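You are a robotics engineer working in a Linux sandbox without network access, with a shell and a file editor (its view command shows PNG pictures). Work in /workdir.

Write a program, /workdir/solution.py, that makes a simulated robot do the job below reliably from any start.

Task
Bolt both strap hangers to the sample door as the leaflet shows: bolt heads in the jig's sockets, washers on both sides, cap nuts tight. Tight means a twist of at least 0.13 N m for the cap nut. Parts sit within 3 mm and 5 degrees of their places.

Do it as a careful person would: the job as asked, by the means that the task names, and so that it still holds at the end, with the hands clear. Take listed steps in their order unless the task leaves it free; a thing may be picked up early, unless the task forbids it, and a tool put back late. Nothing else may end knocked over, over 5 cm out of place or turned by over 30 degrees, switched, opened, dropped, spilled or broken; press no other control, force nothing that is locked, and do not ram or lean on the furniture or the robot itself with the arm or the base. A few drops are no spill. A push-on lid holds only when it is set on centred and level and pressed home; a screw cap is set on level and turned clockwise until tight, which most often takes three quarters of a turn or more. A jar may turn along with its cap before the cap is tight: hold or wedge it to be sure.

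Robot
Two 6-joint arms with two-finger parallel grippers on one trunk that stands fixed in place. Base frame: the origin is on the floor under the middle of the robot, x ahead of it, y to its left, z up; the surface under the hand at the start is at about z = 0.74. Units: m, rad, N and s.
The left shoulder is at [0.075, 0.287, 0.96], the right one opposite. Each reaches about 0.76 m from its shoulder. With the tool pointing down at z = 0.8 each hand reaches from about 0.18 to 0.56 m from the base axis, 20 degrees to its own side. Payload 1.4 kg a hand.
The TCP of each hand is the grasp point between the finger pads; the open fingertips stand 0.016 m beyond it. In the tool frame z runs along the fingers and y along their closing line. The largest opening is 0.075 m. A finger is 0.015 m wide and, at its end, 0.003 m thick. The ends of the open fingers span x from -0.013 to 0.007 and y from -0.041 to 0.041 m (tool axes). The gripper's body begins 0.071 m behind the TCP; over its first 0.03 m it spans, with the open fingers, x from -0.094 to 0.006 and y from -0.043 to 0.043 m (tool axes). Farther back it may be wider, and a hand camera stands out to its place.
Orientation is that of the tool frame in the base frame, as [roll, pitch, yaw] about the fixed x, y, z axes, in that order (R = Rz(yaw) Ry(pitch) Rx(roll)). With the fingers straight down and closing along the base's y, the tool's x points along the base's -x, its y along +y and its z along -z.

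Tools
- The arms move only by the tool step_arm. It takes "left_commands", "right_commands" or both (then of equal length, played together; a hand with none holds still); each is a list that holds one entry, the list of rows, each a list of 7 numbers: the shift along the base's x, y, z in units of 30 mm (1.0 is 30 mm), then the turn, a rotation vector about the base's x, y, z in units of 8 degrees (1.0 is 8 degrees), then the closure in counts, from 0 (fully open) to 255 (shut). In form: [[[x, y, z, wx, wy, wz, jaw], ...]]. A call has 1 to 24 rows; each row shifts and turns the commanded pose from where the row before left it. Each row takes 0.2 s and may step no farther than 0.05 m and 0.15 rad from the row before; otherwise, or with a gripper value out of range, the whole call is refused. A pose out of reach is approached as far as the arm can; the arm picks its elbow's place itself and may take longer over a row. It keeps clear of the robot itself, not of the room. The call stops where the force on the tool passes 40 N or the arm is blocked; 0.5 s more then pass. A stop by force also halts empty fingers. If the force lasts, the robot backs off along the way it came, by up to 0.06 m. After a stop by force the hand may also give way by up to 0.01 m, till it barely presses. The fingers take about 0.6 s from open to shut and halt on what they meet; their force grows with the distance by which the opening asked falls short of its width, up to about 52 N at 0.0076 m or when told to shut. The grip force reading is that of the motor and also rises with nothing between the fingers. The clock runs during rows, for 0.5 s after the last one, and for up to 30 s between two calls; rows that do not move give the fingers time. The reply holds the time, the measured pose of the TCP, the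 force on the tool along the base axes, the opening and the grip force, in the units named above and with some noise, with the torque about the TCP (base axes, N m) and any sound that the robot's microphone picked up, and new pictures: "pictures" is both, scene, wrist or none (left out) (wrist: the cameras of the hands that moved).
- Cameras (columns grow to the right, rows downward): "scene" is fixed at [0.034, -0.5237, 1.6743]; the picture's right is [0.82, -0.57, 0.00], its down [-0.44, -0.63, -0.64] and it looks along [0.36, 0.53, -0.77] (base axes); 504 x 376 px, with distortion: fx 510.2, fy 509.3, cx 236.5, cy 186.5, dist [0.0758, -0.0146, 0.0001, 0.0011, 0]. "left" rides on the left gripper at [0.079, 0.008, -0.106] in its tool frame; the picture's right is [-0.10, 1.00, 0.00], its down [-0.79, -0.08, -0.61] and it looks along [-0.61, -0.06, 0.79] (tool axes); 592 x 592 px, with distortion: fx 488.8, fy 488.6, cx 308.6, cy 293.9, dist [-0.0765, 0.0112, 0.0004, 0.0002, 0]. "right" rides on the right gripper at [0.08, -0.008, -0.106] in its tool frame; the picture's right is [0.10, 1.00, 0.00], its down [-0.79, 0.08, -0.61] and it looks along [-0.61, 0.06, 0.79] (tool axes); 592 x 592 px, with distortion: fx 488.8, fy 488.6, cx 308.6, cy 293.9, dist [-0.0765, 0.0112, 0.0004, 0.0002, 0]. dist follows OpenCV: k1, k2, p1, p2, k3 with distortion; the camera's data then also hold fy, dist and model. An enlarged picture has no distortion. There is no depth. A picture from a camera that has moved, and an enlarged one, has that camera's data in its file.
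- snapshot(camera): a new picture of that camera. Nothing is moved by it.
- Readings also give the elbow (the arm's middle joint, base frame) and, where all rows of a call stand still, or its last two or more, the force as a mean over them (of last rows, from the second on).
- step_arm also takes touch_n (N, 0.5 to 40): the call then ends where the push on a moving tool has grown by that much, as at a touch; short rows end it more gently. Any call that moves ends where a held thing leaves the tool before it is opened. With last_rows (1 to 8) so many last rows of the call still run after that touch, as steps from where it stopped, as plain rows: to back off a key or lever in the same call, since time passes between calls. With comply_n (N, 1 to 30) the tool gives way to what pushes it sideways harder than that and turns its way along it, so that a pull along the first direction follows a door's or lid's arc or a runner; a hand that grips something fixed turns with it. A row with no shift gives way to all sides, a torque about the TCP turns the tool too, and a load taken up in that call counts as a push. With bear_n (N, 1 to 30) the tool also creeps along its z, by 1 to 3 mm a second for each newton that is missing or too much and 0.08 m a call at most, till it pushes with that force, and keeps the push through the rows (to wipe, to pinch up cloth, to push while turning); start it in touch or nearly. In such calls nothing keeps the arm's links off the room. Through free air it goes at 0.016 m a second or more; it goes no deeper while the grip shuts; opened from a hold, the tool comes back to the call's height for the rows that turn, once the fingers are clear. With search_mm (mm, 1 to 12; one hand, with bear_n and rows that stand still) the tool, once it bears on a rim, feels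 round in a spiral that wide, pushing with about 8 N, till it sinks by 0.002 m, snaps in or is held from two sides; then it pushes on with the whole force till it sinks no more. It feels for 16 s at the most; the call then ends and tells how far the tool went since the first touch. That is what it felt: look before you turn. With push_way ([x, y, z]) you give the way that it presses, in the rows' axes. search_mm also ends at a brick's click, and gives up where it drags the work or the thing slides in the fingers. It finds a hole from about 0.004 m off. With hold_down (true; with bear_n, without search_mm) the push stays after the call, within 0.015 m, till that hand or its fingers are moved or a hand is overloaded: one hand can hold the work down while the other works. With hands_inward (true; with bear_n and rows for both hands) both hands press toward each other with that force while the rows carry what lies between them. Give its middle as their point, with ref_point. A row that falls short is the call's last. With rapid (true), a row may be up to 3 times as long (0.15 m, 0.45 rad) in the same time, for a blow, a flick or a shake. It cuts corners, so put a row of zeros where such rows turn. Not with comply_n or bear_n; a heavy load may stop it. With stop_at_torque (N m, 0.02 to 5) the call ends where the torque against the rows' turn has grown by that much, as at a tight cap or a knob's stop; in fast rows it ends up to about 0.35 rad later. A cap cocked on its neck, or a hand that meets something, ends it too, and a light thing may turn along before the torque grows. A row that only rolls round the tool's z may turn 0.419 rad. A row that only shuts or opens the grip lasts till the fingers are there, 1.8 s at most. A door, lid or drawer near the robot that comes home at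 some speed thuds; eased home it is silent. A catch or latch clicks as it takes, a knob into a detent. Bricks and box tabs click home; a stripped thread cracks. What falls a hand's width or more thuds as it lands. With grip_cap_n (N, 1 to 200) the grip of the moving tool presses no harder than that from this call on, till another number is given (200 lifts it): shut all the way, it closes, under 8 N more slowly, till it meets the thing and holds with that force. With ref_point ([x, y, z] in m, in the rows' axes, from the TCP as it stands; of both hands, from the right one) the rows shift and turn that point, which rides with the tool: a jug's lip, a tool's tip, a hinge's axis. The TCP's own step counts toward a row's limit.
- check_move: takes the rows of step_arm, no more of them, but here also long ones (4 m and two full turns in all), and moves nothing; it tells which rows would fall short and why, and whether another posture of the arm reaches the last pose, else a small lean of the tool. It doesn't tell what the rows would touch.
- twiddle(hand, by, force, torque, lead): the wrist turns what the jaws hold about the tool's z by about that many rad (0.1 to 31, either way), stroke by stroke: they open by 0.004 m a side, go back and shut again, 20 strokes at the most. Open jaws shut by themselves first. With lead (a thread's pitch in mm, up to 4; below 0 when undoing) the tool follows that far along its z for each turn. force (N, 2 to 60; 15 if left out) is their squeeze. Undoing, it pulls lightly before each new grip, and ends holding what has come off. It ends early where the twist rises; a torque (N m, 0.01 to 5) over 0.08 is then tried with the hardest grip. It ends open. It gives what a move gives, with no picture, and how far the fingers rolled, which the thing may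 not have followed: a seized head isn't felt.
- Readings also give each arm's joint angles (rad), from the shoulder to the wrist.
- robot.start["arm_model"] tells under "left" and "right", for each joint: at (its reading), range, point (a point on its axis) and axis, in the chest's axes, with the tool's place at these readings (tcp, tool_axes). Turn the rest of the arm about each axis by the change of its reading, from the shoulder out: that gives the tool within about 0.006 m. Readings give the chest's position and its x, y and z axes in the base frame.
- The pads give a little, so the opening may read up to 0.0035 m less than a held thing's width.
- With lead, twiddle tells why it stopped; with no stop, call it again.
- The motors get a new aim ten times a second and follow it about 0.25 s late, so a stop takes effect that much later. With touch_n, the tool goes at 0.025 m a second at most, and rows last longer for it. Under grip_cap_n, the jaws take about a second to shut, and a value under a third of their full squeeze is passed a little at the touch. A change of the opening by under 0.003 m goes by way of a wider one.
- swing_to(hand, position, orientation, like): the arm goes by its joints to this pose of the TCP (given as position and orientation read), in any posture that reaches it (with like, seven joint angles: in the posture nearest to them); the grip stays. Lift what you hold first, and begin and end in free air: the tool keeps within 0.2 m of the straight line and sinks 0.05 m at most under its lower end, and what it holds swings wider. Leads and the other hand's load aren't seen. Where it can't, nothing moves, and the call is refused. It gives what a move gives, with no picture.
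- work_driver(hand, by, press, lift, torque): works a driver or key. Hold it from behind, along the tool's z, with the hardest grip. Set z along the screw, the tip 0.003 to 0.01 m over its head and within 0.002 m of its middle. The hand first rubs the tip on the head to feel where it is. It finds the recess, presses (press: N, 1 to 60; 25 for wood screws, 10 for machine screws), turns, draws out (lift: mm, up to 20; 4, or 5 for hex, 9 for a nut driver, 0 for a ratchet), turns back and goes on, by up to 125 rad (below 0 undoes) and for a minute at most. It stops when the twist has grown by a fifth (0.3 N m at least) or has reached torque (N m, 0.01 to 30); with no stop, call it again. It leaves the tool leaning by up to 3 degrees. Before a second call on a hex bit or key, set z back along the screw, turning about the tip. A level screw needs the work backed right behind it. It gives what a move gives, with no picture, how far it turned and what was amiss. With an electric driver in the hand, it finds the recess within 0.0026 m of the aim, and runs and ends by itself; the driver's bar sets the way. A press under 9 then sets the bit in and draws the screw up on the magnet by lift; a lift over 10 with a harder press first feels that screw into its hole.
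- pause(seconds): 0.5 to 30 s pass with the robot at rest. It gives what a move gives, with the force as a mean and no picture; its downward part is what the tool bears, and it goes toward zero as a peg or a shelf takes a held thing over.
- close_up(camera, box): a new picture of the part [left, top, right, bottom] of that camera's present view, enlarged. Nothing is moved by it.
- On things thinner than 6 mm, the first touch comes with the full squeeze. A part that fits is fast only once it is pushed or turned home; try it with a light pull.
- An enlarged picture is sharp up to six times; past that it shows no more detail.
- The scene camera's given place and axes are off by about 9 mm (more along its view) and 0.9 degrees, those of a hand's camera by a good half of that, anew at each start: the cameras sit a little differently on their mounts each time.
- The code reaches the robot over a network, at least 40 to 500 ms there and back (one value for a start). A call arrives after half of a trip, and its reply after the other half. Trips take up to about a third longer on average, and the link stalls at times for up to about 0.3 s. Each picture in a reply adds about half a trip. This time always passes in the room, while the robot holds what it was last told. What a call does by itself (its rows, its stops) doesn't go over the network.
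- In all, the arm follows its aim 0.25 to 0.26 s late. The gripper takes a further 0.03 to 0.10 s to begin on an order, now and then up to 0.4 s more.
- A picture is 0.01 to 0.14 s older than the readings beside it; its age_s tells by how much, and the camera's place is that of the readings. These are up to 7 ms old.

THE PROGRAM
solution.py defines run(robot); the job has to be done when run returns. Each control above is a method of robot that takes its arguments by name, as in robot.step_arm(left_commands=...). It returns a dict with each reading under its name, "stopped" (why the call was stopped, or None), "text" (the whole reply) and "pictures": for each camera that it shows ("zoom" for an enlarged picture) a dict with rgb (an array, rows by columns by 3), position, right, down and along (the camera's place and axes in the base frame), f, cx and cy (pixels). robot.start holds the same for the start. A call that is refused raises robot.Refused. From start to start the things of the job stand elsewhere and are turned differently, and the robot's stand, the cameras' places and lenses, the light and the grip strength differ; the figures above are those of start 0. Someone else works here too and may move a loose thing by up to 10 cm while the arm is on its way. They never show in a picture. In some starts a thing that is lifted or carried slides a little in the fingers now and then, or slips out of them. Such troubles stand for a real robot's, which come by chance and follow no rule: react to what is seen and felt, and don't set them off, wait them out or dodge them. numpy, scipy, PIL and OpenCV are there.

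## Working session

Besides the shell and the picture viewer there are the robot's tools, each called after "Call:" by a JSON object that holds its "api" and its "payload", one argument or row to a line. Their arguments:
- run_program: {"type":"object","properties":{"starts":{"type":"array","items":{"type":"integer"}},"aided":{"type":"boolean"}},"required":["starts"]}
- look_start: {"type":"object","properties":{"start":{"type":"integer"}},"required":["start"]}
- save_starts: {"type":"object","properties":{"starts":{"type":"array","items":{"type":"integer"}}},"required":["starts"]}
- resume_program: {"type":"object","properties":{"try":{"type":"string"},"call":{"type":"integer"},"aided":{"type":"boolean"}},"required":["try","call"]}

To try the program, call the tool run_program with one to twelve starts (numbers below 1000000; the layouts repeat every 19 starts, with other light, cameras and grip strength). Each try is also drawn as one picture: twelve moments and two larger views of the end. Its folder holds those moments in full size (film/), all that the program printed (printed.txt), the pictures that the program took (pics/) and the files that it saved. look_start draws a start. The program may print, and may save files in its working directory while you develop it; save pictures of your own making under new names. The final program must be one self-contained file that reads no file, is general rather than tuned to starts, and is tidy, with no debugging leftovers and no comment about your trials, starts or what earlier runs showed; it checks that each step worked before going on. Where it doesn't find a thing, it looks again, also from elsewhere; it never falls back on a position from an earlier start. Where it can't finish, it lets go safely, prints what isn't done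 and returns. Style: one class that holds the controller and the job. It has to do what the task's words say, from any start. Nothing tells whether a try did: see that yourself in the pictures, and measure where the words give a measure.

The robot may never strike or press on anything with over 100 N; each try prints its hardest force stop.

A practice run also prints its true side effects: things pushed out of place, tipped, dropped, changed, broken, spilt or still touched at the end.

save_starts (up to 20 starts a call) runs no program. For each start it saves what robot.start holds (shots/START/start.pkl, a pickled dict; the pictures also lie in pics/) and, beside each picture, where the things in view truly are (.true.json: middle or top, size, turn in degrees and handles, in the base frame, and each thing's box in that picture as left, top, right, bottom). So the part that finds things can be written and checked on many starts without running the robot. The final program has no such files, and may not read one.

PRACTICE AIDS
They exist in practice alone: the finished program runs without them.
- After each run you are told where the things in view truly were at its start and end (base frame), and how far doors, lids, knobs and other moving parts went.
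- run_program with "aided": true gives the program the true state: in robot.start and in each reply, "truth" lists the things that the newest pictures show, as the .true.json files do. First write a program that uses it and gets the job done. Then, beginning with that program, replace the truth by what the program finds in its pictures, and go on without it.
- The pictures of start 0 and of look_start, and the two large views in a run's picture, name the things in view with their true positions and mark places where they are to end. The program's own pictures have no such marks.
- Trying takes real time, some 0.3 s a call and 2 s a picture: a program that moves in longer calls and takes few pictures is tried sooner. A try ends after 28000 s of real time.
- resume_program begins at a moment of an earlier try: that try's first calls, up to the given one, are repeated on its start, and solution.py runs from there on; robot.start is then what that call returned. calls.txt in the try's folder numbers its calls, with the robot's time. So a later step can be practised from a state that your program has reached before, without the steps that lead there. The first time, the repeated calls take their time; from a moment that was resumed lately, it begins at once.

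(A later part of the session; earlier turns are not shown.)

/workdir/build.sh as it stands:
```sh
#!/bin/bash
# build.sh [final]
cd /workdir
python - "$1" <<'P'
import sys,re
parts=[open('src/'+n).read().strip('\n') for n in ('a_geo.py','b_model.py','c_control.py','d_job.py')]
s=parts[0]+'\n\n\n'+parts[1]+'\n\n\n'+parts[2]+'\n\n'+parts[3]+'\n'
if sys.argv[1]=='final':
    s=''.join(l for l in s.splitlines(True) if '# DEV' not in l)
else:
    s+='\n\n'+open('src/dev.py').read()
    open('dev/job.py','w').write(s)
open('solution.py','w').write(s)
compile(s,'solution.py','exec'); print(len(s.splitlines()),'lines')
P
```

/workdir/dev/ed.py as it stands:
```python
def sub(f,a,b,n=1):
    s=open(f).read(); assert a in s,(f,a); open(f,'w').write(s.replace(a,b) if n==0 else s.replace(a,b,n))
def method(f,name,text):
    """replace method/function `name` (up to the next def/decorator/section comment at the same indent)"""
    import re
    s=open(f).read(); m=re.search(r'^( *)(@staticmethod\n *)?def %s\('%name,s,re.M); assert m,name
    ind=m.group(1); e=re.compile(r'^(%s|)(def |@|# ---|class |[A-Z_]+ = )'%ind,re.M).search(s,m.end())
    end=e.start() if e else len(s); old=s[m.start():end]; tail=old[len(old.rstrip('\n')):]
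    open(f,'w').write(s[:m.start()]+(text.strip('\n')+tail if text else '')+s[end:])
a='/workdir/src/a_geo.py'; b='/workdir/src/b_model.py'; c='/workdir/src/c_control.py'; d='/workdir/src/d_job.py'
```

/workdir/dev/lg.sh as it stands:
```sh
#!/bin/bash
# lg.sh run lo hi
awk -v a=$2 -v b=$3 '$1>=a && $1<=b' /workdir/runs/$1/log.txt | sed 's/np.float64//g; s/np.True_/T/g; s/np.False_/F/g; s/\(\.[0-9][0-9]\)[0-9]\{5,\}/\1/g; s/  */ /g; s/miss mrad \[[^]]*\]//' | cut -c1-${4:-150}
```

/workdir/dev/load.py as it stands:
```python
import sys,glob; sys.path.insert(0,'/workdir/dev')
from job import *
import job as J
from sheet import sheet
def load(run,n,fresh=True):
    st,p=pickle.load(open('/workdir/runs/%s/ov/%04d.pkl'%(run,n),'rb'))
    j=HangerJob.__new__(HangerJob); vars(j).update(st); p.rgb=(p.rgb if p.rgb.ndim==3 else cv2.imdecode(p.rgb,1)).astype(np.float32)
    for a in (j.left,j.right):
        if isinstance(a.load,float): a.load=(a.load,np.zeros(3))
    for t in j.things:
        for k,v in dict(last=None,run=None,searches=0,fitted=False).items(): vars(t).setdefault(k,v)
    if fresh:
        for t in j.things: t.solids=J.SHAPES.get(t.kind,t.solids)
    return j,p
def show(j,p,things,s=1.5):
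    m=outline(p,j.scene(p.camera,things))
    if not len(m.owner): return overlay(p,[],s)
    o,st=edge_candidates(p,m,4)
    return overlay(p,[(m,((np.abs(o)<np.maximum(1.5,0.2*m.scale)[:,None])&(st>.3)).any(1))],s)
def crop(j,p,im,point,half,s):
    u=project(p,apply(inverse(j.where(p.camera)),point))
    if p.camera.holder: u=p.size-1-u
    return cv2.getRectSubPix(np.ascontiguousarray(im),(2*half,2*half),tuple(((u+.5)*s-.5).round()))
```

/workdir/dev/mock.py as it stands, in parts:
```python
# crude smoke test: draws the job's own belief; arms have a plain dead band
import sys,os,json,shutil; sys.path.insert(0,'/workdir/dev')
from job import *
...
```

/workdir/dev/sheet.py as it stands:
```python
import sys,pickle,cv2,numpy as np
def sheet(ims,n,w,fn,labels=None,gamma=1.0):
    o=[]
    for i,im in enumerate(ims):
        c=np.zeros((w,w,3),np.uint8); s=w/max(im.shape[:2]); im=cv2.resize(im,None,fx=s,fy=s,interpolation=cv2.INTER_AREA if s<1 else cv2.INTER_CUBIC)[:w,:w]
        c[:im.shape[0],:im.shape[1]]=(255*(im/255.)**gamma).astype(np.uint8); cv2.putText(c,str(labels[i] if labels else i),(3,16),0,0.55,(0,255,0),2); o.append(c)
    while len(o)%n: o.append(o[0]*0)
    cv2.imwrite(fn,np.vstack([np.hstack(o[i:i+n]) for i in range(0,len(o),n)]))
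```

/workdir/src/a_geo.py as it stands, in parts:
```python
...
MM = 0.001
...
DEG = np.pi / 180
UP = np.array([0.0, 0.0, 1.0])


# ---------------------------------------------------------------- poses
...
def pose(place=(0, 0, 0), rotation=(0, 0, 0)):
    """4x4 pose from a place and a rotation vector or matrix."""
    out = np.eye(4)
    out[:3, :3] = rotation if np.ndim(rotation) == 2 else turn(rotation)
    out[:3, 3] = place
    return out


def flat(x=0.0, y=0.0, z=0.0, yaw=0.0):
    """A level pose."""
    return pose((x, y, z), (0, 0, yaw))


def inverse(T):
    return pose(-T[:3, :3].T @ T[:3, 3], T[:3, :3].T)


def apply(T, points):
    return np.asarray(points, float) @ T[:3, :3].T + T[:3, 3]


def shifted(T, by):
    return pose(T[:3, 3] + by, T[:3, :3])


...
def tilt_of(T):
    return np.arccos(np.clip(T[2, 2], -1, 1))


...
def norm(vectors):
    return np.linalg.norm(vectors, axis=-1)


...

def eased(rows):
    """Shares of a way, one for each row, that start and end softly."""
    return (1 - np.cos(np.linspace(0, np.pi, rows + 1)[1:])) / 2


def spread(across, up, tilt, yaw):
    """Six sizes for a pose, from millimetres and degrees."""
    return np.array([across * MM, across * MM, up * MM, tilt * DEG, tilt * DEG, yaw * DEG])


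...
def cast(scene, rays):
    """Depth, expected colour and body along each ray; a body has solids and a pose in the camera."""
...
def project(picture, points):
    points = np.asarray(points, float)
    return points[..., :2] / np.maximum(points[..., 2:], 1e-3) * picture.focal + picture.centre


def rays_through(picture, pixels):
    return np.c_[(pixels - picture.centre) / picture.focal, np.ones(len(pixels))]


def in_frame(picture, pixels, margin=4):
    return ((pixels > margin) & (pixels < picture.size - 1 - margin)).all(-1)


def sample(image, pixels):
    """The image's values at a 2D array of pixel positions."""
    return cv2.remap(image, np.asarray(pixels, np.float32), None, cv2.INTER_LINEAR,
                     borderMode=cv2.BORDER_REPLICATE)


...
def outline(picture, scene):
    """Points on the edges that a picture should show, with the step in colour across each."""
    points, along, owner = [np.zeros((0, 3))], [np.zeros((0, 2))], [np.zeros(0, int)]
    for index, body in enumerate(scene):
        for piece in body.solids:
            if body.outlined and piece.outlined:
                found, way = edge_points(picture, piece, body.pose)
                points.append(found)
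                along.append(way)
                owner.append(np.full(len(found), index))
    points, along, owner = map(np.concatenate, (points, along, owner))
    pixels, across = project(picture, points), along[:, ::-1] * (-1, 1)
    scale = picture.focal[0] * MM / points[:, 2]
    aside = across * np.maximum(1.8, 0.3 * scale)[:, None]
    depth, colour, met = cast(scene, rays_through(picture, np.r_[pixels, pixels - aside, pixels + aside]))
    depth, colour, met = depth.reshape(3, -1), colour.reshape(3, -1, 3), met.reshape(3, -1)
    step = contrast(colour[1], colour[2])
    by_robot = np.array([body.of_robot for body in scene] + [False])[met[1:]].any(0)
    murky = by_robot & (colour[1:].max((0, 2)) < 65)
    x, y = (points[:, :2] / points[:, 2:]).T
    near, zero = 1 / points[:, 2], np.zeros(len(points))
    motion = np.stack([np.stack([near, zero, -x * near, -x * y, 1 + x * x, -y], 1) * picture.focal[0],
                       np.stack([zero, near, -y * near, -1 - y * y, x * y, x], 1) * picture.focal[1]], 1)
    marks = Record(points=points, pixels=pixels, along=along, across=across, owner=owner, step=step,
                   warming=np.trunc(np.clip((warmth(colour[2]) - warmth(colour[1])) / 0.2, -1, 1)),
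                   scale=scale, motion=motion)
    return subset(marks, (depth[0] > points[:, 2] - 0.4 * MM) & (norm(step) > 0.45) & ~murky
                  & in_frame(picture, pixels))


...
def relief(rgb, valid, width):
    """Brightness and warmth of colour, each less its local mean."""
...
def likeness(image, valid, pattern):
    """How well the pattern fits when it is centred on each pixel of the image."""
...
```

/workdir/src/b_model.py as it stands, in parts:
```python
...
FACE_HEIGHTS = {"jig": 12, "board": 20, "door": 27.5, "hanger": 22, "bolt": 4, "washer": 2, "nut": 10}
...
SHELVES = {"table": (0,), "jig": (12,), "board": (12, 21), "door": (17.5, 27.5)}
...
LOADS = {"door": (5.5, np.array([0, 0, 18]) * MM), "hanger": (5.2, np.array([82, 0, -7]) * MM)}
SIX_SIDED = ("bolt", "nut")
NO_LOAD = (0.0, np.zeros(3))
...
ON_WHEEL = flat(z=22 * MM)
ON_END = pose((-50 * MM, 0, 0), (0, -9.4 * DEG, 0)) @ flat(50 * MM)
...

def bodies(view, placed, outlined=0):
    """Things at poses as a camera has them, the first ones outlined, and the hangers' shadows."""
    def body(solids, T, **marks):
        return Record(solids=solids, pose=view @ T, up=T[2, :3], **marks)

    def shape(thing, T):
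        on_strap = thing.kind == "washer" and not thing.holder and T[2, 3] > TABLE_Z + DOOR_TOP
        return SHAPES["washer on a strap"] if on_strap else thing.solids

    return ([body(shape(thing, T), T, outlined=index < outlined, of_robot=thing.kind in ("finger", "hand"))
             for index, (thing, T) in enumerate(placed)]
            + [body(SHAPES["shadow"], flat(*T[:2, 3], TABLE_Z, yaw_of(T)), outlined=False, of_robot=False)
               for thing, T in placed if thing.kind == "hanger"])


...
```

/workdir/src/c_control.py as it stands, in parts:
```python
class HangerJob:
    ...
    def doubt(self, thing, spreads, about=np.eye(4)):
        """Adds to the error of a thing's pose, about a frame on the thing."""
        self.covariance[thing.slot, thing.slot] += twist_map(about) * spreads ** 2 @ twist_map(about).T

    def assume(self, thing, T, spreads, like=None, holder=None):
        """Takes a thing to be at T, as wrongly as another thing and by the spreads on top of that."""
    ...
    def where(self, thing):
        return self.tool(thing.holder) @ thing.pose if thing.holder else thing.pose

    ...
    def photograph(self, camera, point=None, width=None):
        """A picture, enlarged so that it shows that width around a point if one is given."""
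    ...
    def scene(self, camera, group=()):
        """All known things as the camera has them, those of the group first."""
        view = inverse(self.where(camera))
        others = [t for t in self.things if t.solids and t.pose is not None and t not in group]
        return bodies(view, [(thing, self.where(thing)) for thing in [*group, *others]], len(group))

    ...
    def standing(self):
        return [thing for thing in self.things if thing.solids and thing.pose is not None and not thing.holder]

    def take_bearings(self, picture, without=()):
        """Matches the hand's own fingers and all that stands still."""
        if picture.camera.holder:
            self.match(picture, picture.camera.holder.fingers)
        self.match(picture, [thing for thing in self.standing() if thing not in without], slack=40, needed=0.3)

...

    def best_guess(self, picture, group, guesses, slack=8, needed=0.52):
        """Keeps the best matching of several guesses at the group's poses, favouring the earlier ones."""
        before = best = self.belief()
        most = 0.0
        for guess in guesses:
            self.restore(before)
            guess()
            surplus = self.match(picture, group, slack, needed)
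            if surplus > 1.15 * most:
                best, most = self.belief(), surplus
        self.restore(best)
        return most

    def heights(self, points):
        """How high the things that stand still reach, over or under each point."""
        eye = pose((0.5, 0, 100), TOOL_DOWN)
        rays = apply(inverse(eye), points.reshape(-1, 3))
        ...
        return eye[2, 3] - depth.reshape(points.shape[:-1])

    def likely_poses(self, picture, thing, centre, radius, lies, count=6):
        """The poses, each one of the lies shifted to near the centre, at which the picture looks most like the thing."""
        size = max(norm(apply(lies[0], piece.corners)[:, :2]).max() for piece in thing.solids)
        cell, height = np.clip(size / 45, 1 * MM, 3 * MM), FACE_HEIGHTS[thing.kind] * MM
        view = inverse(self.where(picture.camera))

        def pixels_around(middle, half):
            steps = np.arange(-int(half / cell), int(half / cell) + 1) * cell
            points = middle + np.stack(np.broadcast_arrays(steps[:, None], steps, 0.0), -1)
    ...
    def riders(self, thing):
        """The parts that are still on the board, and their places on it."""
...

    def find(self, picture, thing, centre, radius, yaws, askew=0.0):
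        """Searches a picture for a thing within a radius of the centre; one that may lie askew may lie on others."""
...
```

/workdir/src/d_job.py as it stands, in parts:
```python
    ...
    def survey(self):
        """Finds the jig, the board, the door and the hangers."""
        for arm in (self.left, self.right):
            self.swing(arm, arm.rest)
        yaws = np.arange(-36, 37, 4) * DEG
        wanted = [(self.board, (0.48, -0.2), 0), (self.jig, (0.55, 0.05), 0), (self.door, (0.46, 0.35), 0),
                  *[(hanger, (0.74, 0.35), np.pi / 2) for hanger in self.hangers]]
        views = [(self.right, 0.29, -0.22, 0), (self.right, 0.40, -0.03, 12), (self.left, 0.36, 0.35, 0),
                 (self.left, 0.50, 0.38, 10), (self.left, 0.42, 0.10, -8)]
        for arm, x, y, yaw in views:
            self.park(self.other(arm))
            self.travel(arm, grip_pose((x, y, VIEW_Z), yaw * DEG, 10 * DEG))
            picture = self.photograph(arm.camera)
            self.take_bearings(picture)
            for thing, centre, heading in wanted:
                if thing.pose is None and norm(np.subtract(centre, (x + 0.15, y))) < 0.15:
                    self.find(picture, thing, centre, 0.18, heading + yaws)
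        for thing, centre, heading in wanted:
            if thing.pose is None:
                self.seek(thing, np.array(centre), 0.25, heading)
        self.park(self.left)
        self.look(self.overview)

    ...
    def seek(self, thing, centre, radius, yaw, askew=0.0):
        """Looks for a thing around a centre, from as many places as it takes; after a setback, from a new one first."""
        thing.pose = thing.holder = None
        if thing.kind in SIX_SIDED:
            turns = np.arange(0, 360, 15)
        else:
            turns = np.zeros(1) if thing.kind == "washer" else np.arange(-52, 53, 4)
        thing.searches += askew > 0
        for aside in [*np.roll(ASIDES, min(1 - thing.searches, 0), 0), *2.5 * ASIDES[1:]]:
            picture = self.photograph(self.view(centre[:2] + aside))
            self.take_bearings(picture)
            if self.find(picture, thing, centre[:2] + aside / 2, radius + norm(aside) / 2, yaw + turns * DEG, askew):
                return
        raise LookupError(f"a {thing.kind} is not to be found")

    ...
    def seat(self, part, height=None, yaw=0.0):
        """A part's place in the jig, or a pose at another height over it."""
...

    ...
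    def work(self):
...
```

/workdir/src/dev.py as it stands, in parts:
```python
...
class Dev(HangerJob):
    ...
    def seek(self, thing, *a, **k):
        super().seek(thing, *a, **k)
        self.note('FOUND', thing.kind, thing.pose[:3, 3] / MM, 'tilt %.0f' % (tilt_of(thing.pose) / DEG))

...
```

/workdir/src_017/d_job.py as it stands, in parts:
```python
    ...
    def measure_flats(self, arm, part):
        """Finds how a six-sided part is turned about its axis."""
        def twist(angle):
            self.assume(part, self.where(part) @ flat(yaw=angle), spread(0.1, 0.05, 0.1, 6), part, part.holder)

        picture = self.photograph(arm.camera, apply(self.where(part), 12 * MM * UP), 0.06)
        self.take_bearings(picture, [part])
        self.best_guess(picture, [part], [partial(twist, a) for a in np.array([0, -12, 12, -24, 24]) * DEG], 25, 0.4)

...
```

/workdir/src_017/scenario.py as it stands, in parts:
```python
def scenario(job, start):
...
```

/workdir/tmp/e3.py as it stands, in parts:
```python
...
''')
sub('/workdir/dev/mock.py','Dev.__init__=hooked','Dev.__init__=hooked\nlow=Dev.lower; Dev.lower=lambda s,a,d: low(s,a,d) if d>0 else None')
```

```bash
cd /workdir && dev/lg.sh 017_start40 983 995 200 | grep -E "pic|PICK|SETB"; dev/lg.sh 017_start42 608 622 200 | grep -E "pic|PICK|SETB"
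```

```text
985 1820s SETBACK a nut is not where it was
985 1820s pic 985 left f635 finger:0.87 table:0.69 nut:0.00(no)
993 1836s PICK left nut [ 382.66 -164.68 751.66] -55 30
993 1836s pic 993 right f489 finger:0.88 table:0.83 nut:0.90[0.3,0.1,0.6]
610 1078s SETBACK a washer is not where it was
610 1078s pic 610 left f683 finger:0.84 table:0.60 washer:0.00(no)
618 1094s PICK left washer [347.47 113.15 739.53] -33 27
618 1094s pic 618 right f489 finger:0.90 table:0.80 washer:0.86[-0.2,-0.5,0.1] washer:0.23(no) washer:0.34(no)
621 1104s pic 621 left f692 finger:0.82 table:0.59 washer:0.90[-0.4,1.5,0.1]
```

```bash
cd /workdir && cat > tmp/t1.py <<'P'
import sys,resource; sys.path.insert(0,'dev')
from load import *
print(resource.getrusage(0).ru_maxrss//1024)
for kind,r,run,n in (('nut',.15,'017_start40',993),('nut',.25,'017_start40',993),('washer',.15,'017_start42',618),('bolt',.15,'017_start42',618)):
    j,p=load(run,n)
    b=sorted([t for t in j.things if t.kind==kind],key=lambda t:t.pose is not None)[0]; b.pose=None
    b.on_board=None
    j.take_bearings(p); t=time.process_time()
    m=j.match
    def mm(pic,g,*a,**k):
        T=g[0].pose; pic.weights=np.zeros(1); s=m(pic,g,*a,**k)
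        if pic.weights.mean()>.42: print('   ',(T[:3,3]/MM).round(),'tilt %.0f'%(tilt_of(T)/DEG),'%.2f'%pic.weights.mean(),len(pic.weights),'%.1f'%s)
        return s
    j.match=mm
    s=j.find(p,b,np.array((.40,-.1 if n>900 else .03)),r,np.arange(0,360,15)*DEG if kind!='washer' else [0],2)
    print(kind,s,None if b.pose is None else (b.pose[:3,3]/MM,tilt_of(b.pose)/DEG),time.process_time()-t,resource.getrusage(0).ru_maxrss//1024)
P
python tmp/t1.py
```

```text
81
    [419. -65. 749.] tilt 90 0.68 9 1.4
    [421. -58. 749.] tilt 90 0.57 10 0.5
    [416. -83. 749.] tilt 90 0.91 13 0.0
    [ 383. -165.  752.] tilt 0 0.90 16 6.1
    [ 490. -177.  752.] tilt 0 0.87 21 0.0
    [ 375. -169.  761.] tilt 90 0.89 15 5.5
    [ 388. -162.  761.] tilt 90 0.86 15 5.0
    [ 384. -174.  761.] tilt 90 0.65 17 2.2
    [ 379. -157.  761.] tilt 90 0.57 16 0.9
    [ 373. -162.  761.] tilt 90 0.71 15 2.9
    [ 388. -168.  761.] tilt 90 0.63 17 1.9
    [ 383. -165.  752.] tilt 0 0.90 15 5.7
    [ 490. -177.  752.] tilt 0 0.87 21 0.0
    [ 375. -169.  761.] tilt 90 0.89 14 5.2
    [ 388. -162.  761.] tilt 90 0.86 15 5.0
    [ 384. -174.  761.] tilt 90 0.66 18 2.5
    [ 379. -157.  761.] tilt 90 0.76 16 3.9
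    [ 373. -162.  761.] tilt 90 0.72 16 3.2
    [ 388. -168.  761.] tilt 90 0.64 18 2.2
    [ 384. -195.  761.] tilt 0 0.86 20 6.7
    [ 434. -233.  770.] tilt 90 0.89 8 0.0
    [518. -54. 784.] tilt 0 0.88 12 0.0
    [516. -48. 793.] tilt 90 0.91 9 0.0
    [525. -48. 793.] tilt 90 0.89 11 0.0
    [524. -58. 793.] tilt 90 0.90 9 0.0
    [511. -61. 793.] tilt 90 0.91 10 0.0
    [518. -63. 793.] tilt 90 0.89 10 0.0
    [438. -46. 793.] tilt 90 0.43 16 0.0
nut 6.094076655086084 (array([ 382.48, -164.95,  751.78]), np.float64(0.6085498298212586)) 23.220231019 175
    [419. -66. 749.] tilt 90 0.59 11 0.8
    [416. -84. 749.] tilt 90 0.91 13 0.0
    [421. -58. 749.] tilt 90 0.57 10 0.5
    [ 383. -165.  752.] tilt 0 0.90 18 6.8
    [ 490. -177.  752.] tilt 0 0.87 21 0.0
    [ 376. -171.  761.] tilt 90 0.84 14 4.5
    [ 386. -160.  761.] tilt 90 0.81 17 4.9
    [ 384. -174.  761.] tilt 90 0.65 17 2.2
    [ 374. -165.  761.] tilt 90 0.85 15 5.0
    [ 379. -157.  761.] tilt 90 0.57 16 0.9
    [ 388. -167.  761.] tilt 90 0.63 18 1.9
    [ 383. -165.  752.] tilt 0 0.90 16 6.1
    [ 490. -177.  752.] tilt 0 0.87 21 0.0
    [ 376. -171.  761.] tilt 90 0.81 15 4.3
    [ 386. -160.  761.] tilt 90 0.80 16 4.5
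    [ 384. -174.  761.] tilt 90 0.66 18 2.5
    [ 374. -165.  761.] tilt 90 0.86 17 5.8
    [ 378. -157.  761.] tilt 90 0.58 16 1.0
    [ 388. -167.  761.] tilt 90 0.67 19 2.8
    [ 384. -195.  761.] tilt 0 0.86 20 6.7
    [550.   3. 783.] tilt 90 0.86 10 0.0
    [488.  39. 783.] tilt 90 0.77 11 0.0
    [489.  51. 783.] tilt 90 0.60 17 0.0
    [483.  55. 783.] tilt 90 0.72 15 3.0
    [549.  30. 783.] tilt 90 0.87 11 0.0
    [579. -55. 784.] tilt 0 0.91 8 0.0
    [518. -54. 784.] tilt 0 0.80 9 0.0
    [545. -40. 784.] tilt 0 0.91 8 0.0
    [582.  46. 784.] tilt 0 0.91 8 0.0
    [615. -36. 793.] tilt 90 0.91 8 0.0
nut 6.829042014740375 (array([ 382.21, -165.24,  752.12]), np.float64(0.7302951503409197)) 53.332734639 239
    [347. 113. 740.] tilt 0 0.85 32 10.7
    [484. 122. 774.] tilt 0 0.85 14 0.0
    [505. 121. 774.] tilt 0 0.88 12 0.0
    [444.  64. 784.] tilt 0 0.78 8 0.0
washer 10.684203849092555 (array([347.24, 113.01, 739.6 ]), np.float64(0.4268389807914864)) 5.478071959000005 239
    [416.  92. 759.] tilt 94 0.58 12 0.7
    [410. 135. 759.] tilt 94 0.65 13 1.7
    [404.  92. 759.] tilt 94 0.49 13 0.0
    [467. -76. 768.] tilt 94 0.84 10 3.2
    [423. -76. 768.] tilt 94 0.73 11 2.3
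    [470. 123. 782.] tilt 94 0.54 17 0.3
    [513. 123. 782.] tilt 94 0.74 11 2.4
    [491. 123. 782.] tilt 94 0.75 12 2.7
    [533. 123. 782.] tilt 94 0.50 15 0.0
    [424.  40. 784.] tilt 0 0.50 16 0.0
    [438.  51. 792.] tilt 94 0.56 10 0.4
    [459.  86. 792.] tilt 94 0.76 14 0.0
    [477.  67. 792.] tilt 94 0.55 14 0.5
    [548.   3. 792.] tilt 94 0.73 15 3.2
    [471.  72. 792.] tilt 94 0.91 8 0.0
bolt 3.240920755227523 (array([465.39, -71.6 , 767.5 ]), np.float64(93.58450308162728)) 27.223822423 239
```

```bash
cd /workdir && cat > tmp/e2.py <<'P'
import sys; sys.path.insert(0,'/workdir/dev')
from ed import *
s=open(b).read(); i=s.index('RESTS = '); k=s.index('\n\n\ndef bodies')
open(b,'w').write(s[:i]+'''# The ways in which things rest, each with the turns, in degrees, at which it is searched for.
NEAR_TURNS, SIXTH_TURN, FULL_TURN = range(-48, 49, 4), range(0, 60, 15), range(0, 360, 15)
RESTS = {**{kind: [(flat(), NEAR_TURNS)] for kind in ("jig", "board", "door")},
         "hanger": [(ON_WHEEL, NEAR_TURNS), (ON_END, NEAR_TURNS)],
         "washer": [(flat(), [0])],
         **{kind: [(flat(), SIXTH_TURN), (pose(np.array(foot) * MM, (0, tilt * DEG, 0)) @ flat(yaw=30 * DEG), FULL_TURN)]
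            for kind, foot, tilt in (("bolt", (-22, 0, 7.4), 94), ("nut", (-10, 0, 8.7), 90))}}'''+s[k:])
sub(b,'''SIX_SIDED = ("bolt", "nut")''','''SMALL_PARTS, SIX_SIDED = ("bolt", "washer", "nut"), ("bolt", "nut")''')
sub(b,'''outlined=index < outlined, of_robot=thing.kind in ("finger", "hand"))''','''outlined=index < outlined, kind=thing.kind)''')
sub(b,'''outlined=False, of_robot=False)''','''outlined=False, kind="shadow")''')
sub(a,'''[body.of_robot for body in scene]''','''[body.kind in ROBOT_PARTS for body in scene]''')
sub(a,'''UP = np.array([0.0, 0.0, 1.0])
''','''UP = np.array([0.0, 0.0, 1.0])
ROBOT_PARTS = ("finger", "hand")
''')
sub(a,'''def eased(rows):''','''def apart(found, distance, count):
    """The best few of (score, pose) pairs whose places lie at least a distance from each other."""
    kept = []
    for score, T in sorted(found, key=lambda pair: -pair[0]):
        if len(kept) < count and all(norm(T[:3, 3] - other[:3, 3]) > distance for _, other in kept):
            kept.append((score, T))
    return kept


def eased(rows):''')
sub(c,'''guesses, slack=8, needed=0.52):''','''guesses, slack, needed, least=0.0):''')
sub(c,'''if surplus > 1.15 * most:''','''if surplus > max(1.15 * most, least):''')
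method(c,'likely_poses','''
    def poses_on(self, picture, thing, centre, radius, lies):
        """Scored poses, each one of the lies shifted on the level of the centre, at which a thing seems to show."""
        size = max(norm(apply(lies[0], piece.corners)[:, :2]).max() for piece in thing.solids)
        cell, height = np.clip(size / 45, 1 * MM, 3 * MM), FACE_HEIGHTS[thing.kind] * MM
        view = inverse(self.where(picture.camera))

        def pixels_around(middle, half):
            steps = np.arange(-int(half / cell), int(half / cell) + 1) * cell
            points = middle + np.stack(np.broadcast_arrays(steps[:, None], steps, 0.0), -1)
            return points, project(picture, apply(view, points + height * UP))

        def drawn(scene, pixels):
            _, colour, owner = cast(scene, rays_through(picture, pixels.reshape(-1, 2)))
            return colour.reshape(*pixels.shape[:2], 3), owner.reshape(pixels.shape[:2])

        points, pixels = pixels_around(centre, radius + size)
        known = [body for body in self.scene(picture.camera) if body.kind in ROBOT_PARTS + SMALL_PARTS]
        valid = in_frame(picture, pixels) & (drawn(known, pixels)[1] < 0)
        allowed = (norm(points - centre) < radius) & (np.abs(self.heights(points) - centre[2]) < 6 * MM)
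        if not (valid & allowed).any():
            return []
        middle = points[valid & allowed].mean(0)
        for other in self.things:
            if other.kind == thing.kind and other is not thing and other.pose is not None:
                allowed &= norm(points[..., :2] - self.where(other)[:2, 3]) > np.clip(size / 3, 15 * MM, None)
        image = relief(sample(cv2.GaussianBlur(picture.rgb, (0, 0), 1), pixels), valid, 0.3 * size / cell + 4)
        pixels, found = pixels_around(middle, 1.15 * size + 25 * MM)[1], []
        for lie in lies:
            T = shifted(lie, middle)
            placed = [(self.table, flat(z=centre[2])), (thing, T)] + [(t, T @ at) for t, at in self.riders(thing)]
            colour = drawn(bodies(view, placed), pixels)[0]
            pattern = relief(colour, np.ones(colour.shape[:2], bool), 0.3 * size / cell + 4)
            score = likeness(image, valid, cv2.GaussianBlur(pattern, (0, 0), 1)) * allowed
            peaks = (score == cv2.dilate(score, np.ones((11, 11)))) & (score > 0.25)
            found += [(value, shifted(lie, point)) for value, point in zip(score[peaks], points[peaks])]
        return apart(found, 6 * cell, 6)

    def likely_poses(self, picture, thing, centre, radius, yaw, askew):
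        """Scored poses for a thing on the bench near a centre; one that may lie askew may lie on other things."""
        supports = self.standing() if askew else [self.table]
        return [pair for support in supports for height in SHELVES.get(support.kind, ())
                for rest, turns in RESTS[thing.kind]
                for pair in self.poses_on(picture, thing, np.r_[centre[:2], support.pose[2, 3] + height * MM], radius,
                                          [flat(yaw=yaw + angle * DEG) @ rest for angle in turns])]
''')
method(c,'find','''
    def find(self, picture, thing, centre, radius, yaw, askew=0.0):
        """Searches a picture for a thing within a radius of the centre, and tells whether it is there."""
        def lay(T):
            self.assume(thing, T, spread(0, 0, 0.08 + askew, 0.08 + askew))
            self.doubt(thing, spread(40, 0.15 + min(3 * askew, 4), 0, 10), inverse(T) @ flat(*T[:3, 3]))
            for part, at in self.riders(thing):
                self.assume(part, T @ at, spread(0.5, 0.1, 0.2, 0.1), like=thing)

        guesses = [partial(lay, T) for _, T in self.likely_poses(picture, thing, centre, radius, yaw, askew)]
        return self.best_guess(picture, [thing] + [part for part, _ in self.riders(thing)], guesses, 8, 0.52, 5) > 0

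    def find_small(self, picture, part, centre, radius, yaw, askew):
        """Like find, for a part that can only be told from others in an enlarged picture."""
        for _, T in apart(self.likely_poses(picture, part, centre, radius, yaw, askew), 30 * MM, 4):
            spot = apply(T, part.solids[-1].middle * 0.8)
            enlarged = self.photograph(picture.camera, spot, 0.13)
            self.take_bearings(enlarged)
            if self.find(enlarged, part, spot, 30 * MM, yaw, askew):
                return True
        return False
''')
sub(d,'''        yaws = np.arange(-36, 37, 4) * DEG
''','')
sub(d,'''0.18, heading + yaws)''','''0.18, heading)''')
sub(d,'''        if thing.kind in SIX_SIDED:
            turns = np.arange(0, 360, 15)
        else:
            turns = np.zeros(1) if thing.kind == "washer" else np.arange(-52, 53, 4)
''','''        find = self.find_small if thing.kind in SMALL_PARTS else self.find
''')
sub(d,'''if self.find(picture, thing, centre[:2] + aside / 2, radius + norm(aside) / 2, yaw + turns * DEG, askew):''','''if find(picture, thing, centre[:2] + aside / 2, radius + norm(aside) / 2, yaw, askew):''')
sub('/workdir/dev/mock.py','up=UP)','up=UP,kind="x")',0)
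P
python tmp/e2.py && ./build.sh && cat > tmp/t1.py <<'P'
import sys,resource; sys.path.insert(0,'dev')
from load import *
for kind,r,run,n in (('nut',.15,'017_start40',993),('washer',.15,'017_start42',618),('bolt',.15,'017_start42',618)):
    j,p=load(run,n)
    b=sorted([t for t in j.things if t.kind==kind],key=lambda t:t.pose is not None)[0]; b.pose=None
    b.on_board=None
    j.take_bearings(p); t=time.process_time()
    for sc,T in apart(j.likely_poses(p,b,np.array((.40,-.1 if n>900 else .03)),r,0,2),.03,5): print('  %.2f'%sc,(T[:3,3]/MM).round(),round(tilt_of(T)/DEG))
    print(kind,time.process_time()-t,resource.getrusage(0).ru_maxrss//1024)
P
python tmp/t1.py; cat >> src/scenario.py <<'P'

real = scenario
def scenario(job, start):
    if 'm_start' not in os.getcwd():
        return real(job, start)
    persist = job.persist
    def quick(arm, part):
        if part.kind == 'nut' and not any(t.run for t in job.things):
            n = [0]; tw = job.twist
            def twist(*a, **k):
                n[0] += 1
                if n[0] == 9: raise RuntimeError('practice')
                return tw(*a, **k)
            job.twist = twist
            return persist(arm, part)
        job.assume(part, job.seat(part), spread(.3, .3, .3, .3), job.jig); part.on_board = None; part.fitted = True
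    job.persist = quick
    job.work()
P
time python dev/mock.py 3; grep -E "SETBACK|PICK|TIGHT|REVIEW|RESULT|GAVE|FAILED|Error" tmp/m_start3/log.txt | cut -c1-140 | tail -42
```

```text
1869 lines
  0.68 [ 383. -165.  752.] 0
  0.37 [520. -50. 793.] 90
  0.29 [ 434. -233.  770.] 90
  0.29 [ 483. -131.  752.] 0
  0.29 [ 427. -190.  770.] 90
nut 17.478111332 175
  0.87 [347. 113. 740.] 0
  0.31 [485. 122. 774.] 0
  0.31 [444.  64. 784.] 0
  0.30 [515. -35. 784.] 0
  0.29 [502.  69. 774.] 0
washer 5.319800442999998 187
  0.54 [470. 123. 782.] 94
  0.52 [512. 123. 782.] 94
  0.48 [437.  50. 792.] 94
  0.40 [548.   3. 792.] 94
  0.39 [459.  86. 792.] 94
bolt 18.975617483 198
ng(arm, part, at), lean)
    ^^^^^^^^^^^^^
AttributeError: 'Dev' object has no attribute 'approach'

calls 15 clock 24.79999999999996 real 17 cpu 29
15 25s FAILED Traceback (most recent call last):
AttributeError: 'Dev' object has no attribute 'approach'
real	0m18.259s
user	0m28.642s
sys	0m0.601s
```

```bash
cd /workdir && grep -n "def " src/d_job.py | cut -c1-70 | head -50; grep -n -B6 -A3 "def approach" src/d_job.py
```

```text
3:    def other(self, arm):
7:    def bearing(arm, point):
10:    def elbow_at(self, arm, goal):
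16:    def grip_point(self, part, T=None):
19:    def heading(self, arm, part, T):
23:    def lean_for(self, arm, part, T):
32:    def travel(self, arm, goal, height=TRAVEL_Z):
41:    def park(self, arm):
47:    def survey(self):
69:    def view(self, point):
78:    def seek(self, thing, centre, radius, yaw, askew=0.0):
90:    def shows_at_place(self, part, T):
99:    def portray(self, arm, part, width):
103:    def inspect(self, arm, part, width=0.075):
108:    def measure_flats(self, arm, part):
110:    def twist(self, arm, nut, grip, angle, rate, opening, **option
119:    def on_flats(arm):
122:    def track(self, arm, nut, grip):
131:        def grip(height=0.0):
159:    def lift(self, arm, part):
169:    def pick(self, arm, part, T):
178:    def fallen(self, part):
181:    def stand_up(self, part):
195:    def grips(self, arm):
198:    def shows_held(self, arm, width):
211:    def check_hold(self, arm, width=0.075):
217:    def carry(self, arm, T, height=TRAVEL_Z, watched=False):
223:    def facing(self, arm, T, period=None):
228:    def lower_to(self, arm, height):
231:    def let_go(self, arm, T, spreads, like=None):
245:    def lay_by(self, part):
248:    def lay_down(self, arm):
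270:    def take(self, arm, part, T):
283:    def fetch(self, hanger):
285:        def pinch(at, back=0.0):
288:        def spot():
291:        def sighted(back):
335:    def seat(self, part, height=None, yaw=0.0):
339:    def bolt_for(self, part):
342:    def on_bolt(self, part, height, yaw=0.0):
347:    def in_place(self, part):
353:    def line_up(self, arm, target, tolerance, clearance=5 * MM):
355:        def hover(height):
366:    def thread_on(self, arm, target, tolerance, depth):
384:    def set_down(self, arm, tolerance):
404:    def leave(self, arm, T, spreads, like):
409:    def fit_bolt(self, arm, bolt):
416:    def fit_washer(self, arm, washer):
423:    def unsettle_bolts(self):
428:    def fit_door(self, arm, door):
```

```bash
cd /workdir && for f in a_geo b_model c_control d_job dev; do cp src_017/$f.py src/; done && sed -i 's/def twist(angle):/def spin(angle):/; s/partial(twist, a)/partial(spin, a)/' src/d_job.py && python tmp/e1.py && python tmp/e2.py && ./build.sh && python -m pyflakes solution.py 2>&1 | head; time python dev/mock.py 3; grep -E "SETBACK|PICK|TIGHT|REVIEW|RESULT|GAVE|FAILED|Error" tmp/m_start3/log.txt | cut -c1-140 | tail -42
```

```text
ng(arm, part, at), lean)
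    ^^^^^^^^^^^^^
AttributeError: 'Dev' object has no attribute 'approach'

calls 15 clock 24.79999999999996 real 17 cpu 29
15 25s FAILED Traceback (most recent call last):
AttributeError: 'Dev' object has no attribute 'approach'Traceback (most recent call last):
  File "/workdir/tmp/e2.py", line 109, in <module>
    sub('/workdir/dev/mock.py','up=UP)','up=UP,kind="x")',0)
    ~~~^^^^^^^^^^^^^^^^^^^^^^^^^^^^^^^^^^^^^^^^^^^^^^^^^^^^^
  File "/workdir/dev/ed.py", line 2, in sub
    s=open(f).read(); assert a in s,(f,a); open(f,'w').write(s.replace(a,b) if n==0 else s.replace(a,b,n))
                             ^^^^^^
AssertionError: ('/workdir/dev/mock.py', 'up=UP)')

real	0m18.153s
user	0m28.798s
sys	0m0.562s
```

```bash
cd /workdir && ./build.sh && wc -l src/*.py solution.py && python -m pyflakes solution.py | head -30; cat build.sh; cat src/scenario.py
```

```text
1897 lines
   406 src/a_geo.py
   233 src/b_model.py
   446 src/c_control.py
   658 src/d_job.py
   150 src/dev.py
    52 src/scenario.py
  1897 solution.py
  3842 total
#!/bin/bash
# build.sh [final]
cd /workdir
python - "$1" <<'P'
import sys,re
parts=[open('src/'+n).read().strip('\n') for n in ('a_geo.py','b_model.py','c_control.py','d_job.py')]
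s=parts[0]+'\n\n\n'+parts[1]+'\n\n\n'+parts[2]+'\n\n'+parts[3]+'\n'
if sys.argv[1]=='final':
    s=''.join(l for l in s.splitlines(True) if '# DEV' not in l)
else:
    s+='\n\n'+open('src/dev.py').read()
    open('dev/job.py','w').write(s)
open('solution.py','w').write(s)
compile(s,'solution.py','exec'); print(len(s.splitlines()),'lines')
P
def scenario(job, start):
    if start < 1000:
        return job.work()
    # practice of the recovery: the hand opens on the way
    job.survey(); job.flush(); job.report()
    rng = np.random.default_rng(start)
    todo = {}
    carry = job.carry
    def dropping(arm, T, *a, **k):
        if todo.pop(arm.held.kind, None):
            here, goal = job.tool(arm), T @ inverse(arm.held.pose)
            mid = advanced(here, difference(goal, here) * rng.uniform(.35, .8)); mid[2, 3] = TRAVEL_Z
            job.travel(arm, mid @ pose(rotation=(0, rng.uniform(-.5, .5), 0)))
            job.note('DROP', arm.held.kind, job.where(arm.held)[:3, 3] / MM)
            job.set_jaws(arm, .05); job.set_jaws(arm, 0)
            raise RuntimeError('dropped for practice')
        return carry(arm, T, *a, **k)
    job.carry = dropping
    for kind, step in (('bolt', 0), ('washer', 1), ('nut', 5)):
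        todo[kind] = True
        arm, part = job.assign(kind, STEPS[step][1][start % 4])
        try:
            if kind == 'nut':
                job.take(arm, part, job.seat(part))
                try: job.carry(arm, job.seat(part, BOLT_TIP + .025, job.facing(arm, job.seat(part))))
                except RuntimeError: job.regain(part)
                job.take(arm, part, job.seat(part)); job.lay_down(arm)
            else:
                job.persist(arm, part)
            job.note('DONE', kind)
        except (LookupError, RuntimeError) as e:
            job.note('GAVE UP', e); print('gave up', e)
            job.empty_hands()
            if part.pose is None: job.assume(part, job.seat(part), spread(1, 1, 1, 1))

real = scenario
def scenario(job, start):
    if 'm_start' not in os.getcwd():
        return real(job, start)
    persist = job.persist
    def quick(arm, part):
        if part.kind == 'nut' and not any(t.run for t in job.things):
            n = [0]; tw = job.twist
            def twist(*a, **k):
                n[0] += 1
                if n[0] == 9: raise RuntimeError('practice')
                return tw(*a, **k)
            job.twist = twist
            return persist(arm, part)
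        job.assume(part, job.seat(part), spread(.3, .3, .3, .3), job.jig); part.on_board = None; part.fitted = True
    job.persist = quick
    job.work()
python3.13: No module named pyflakes
```

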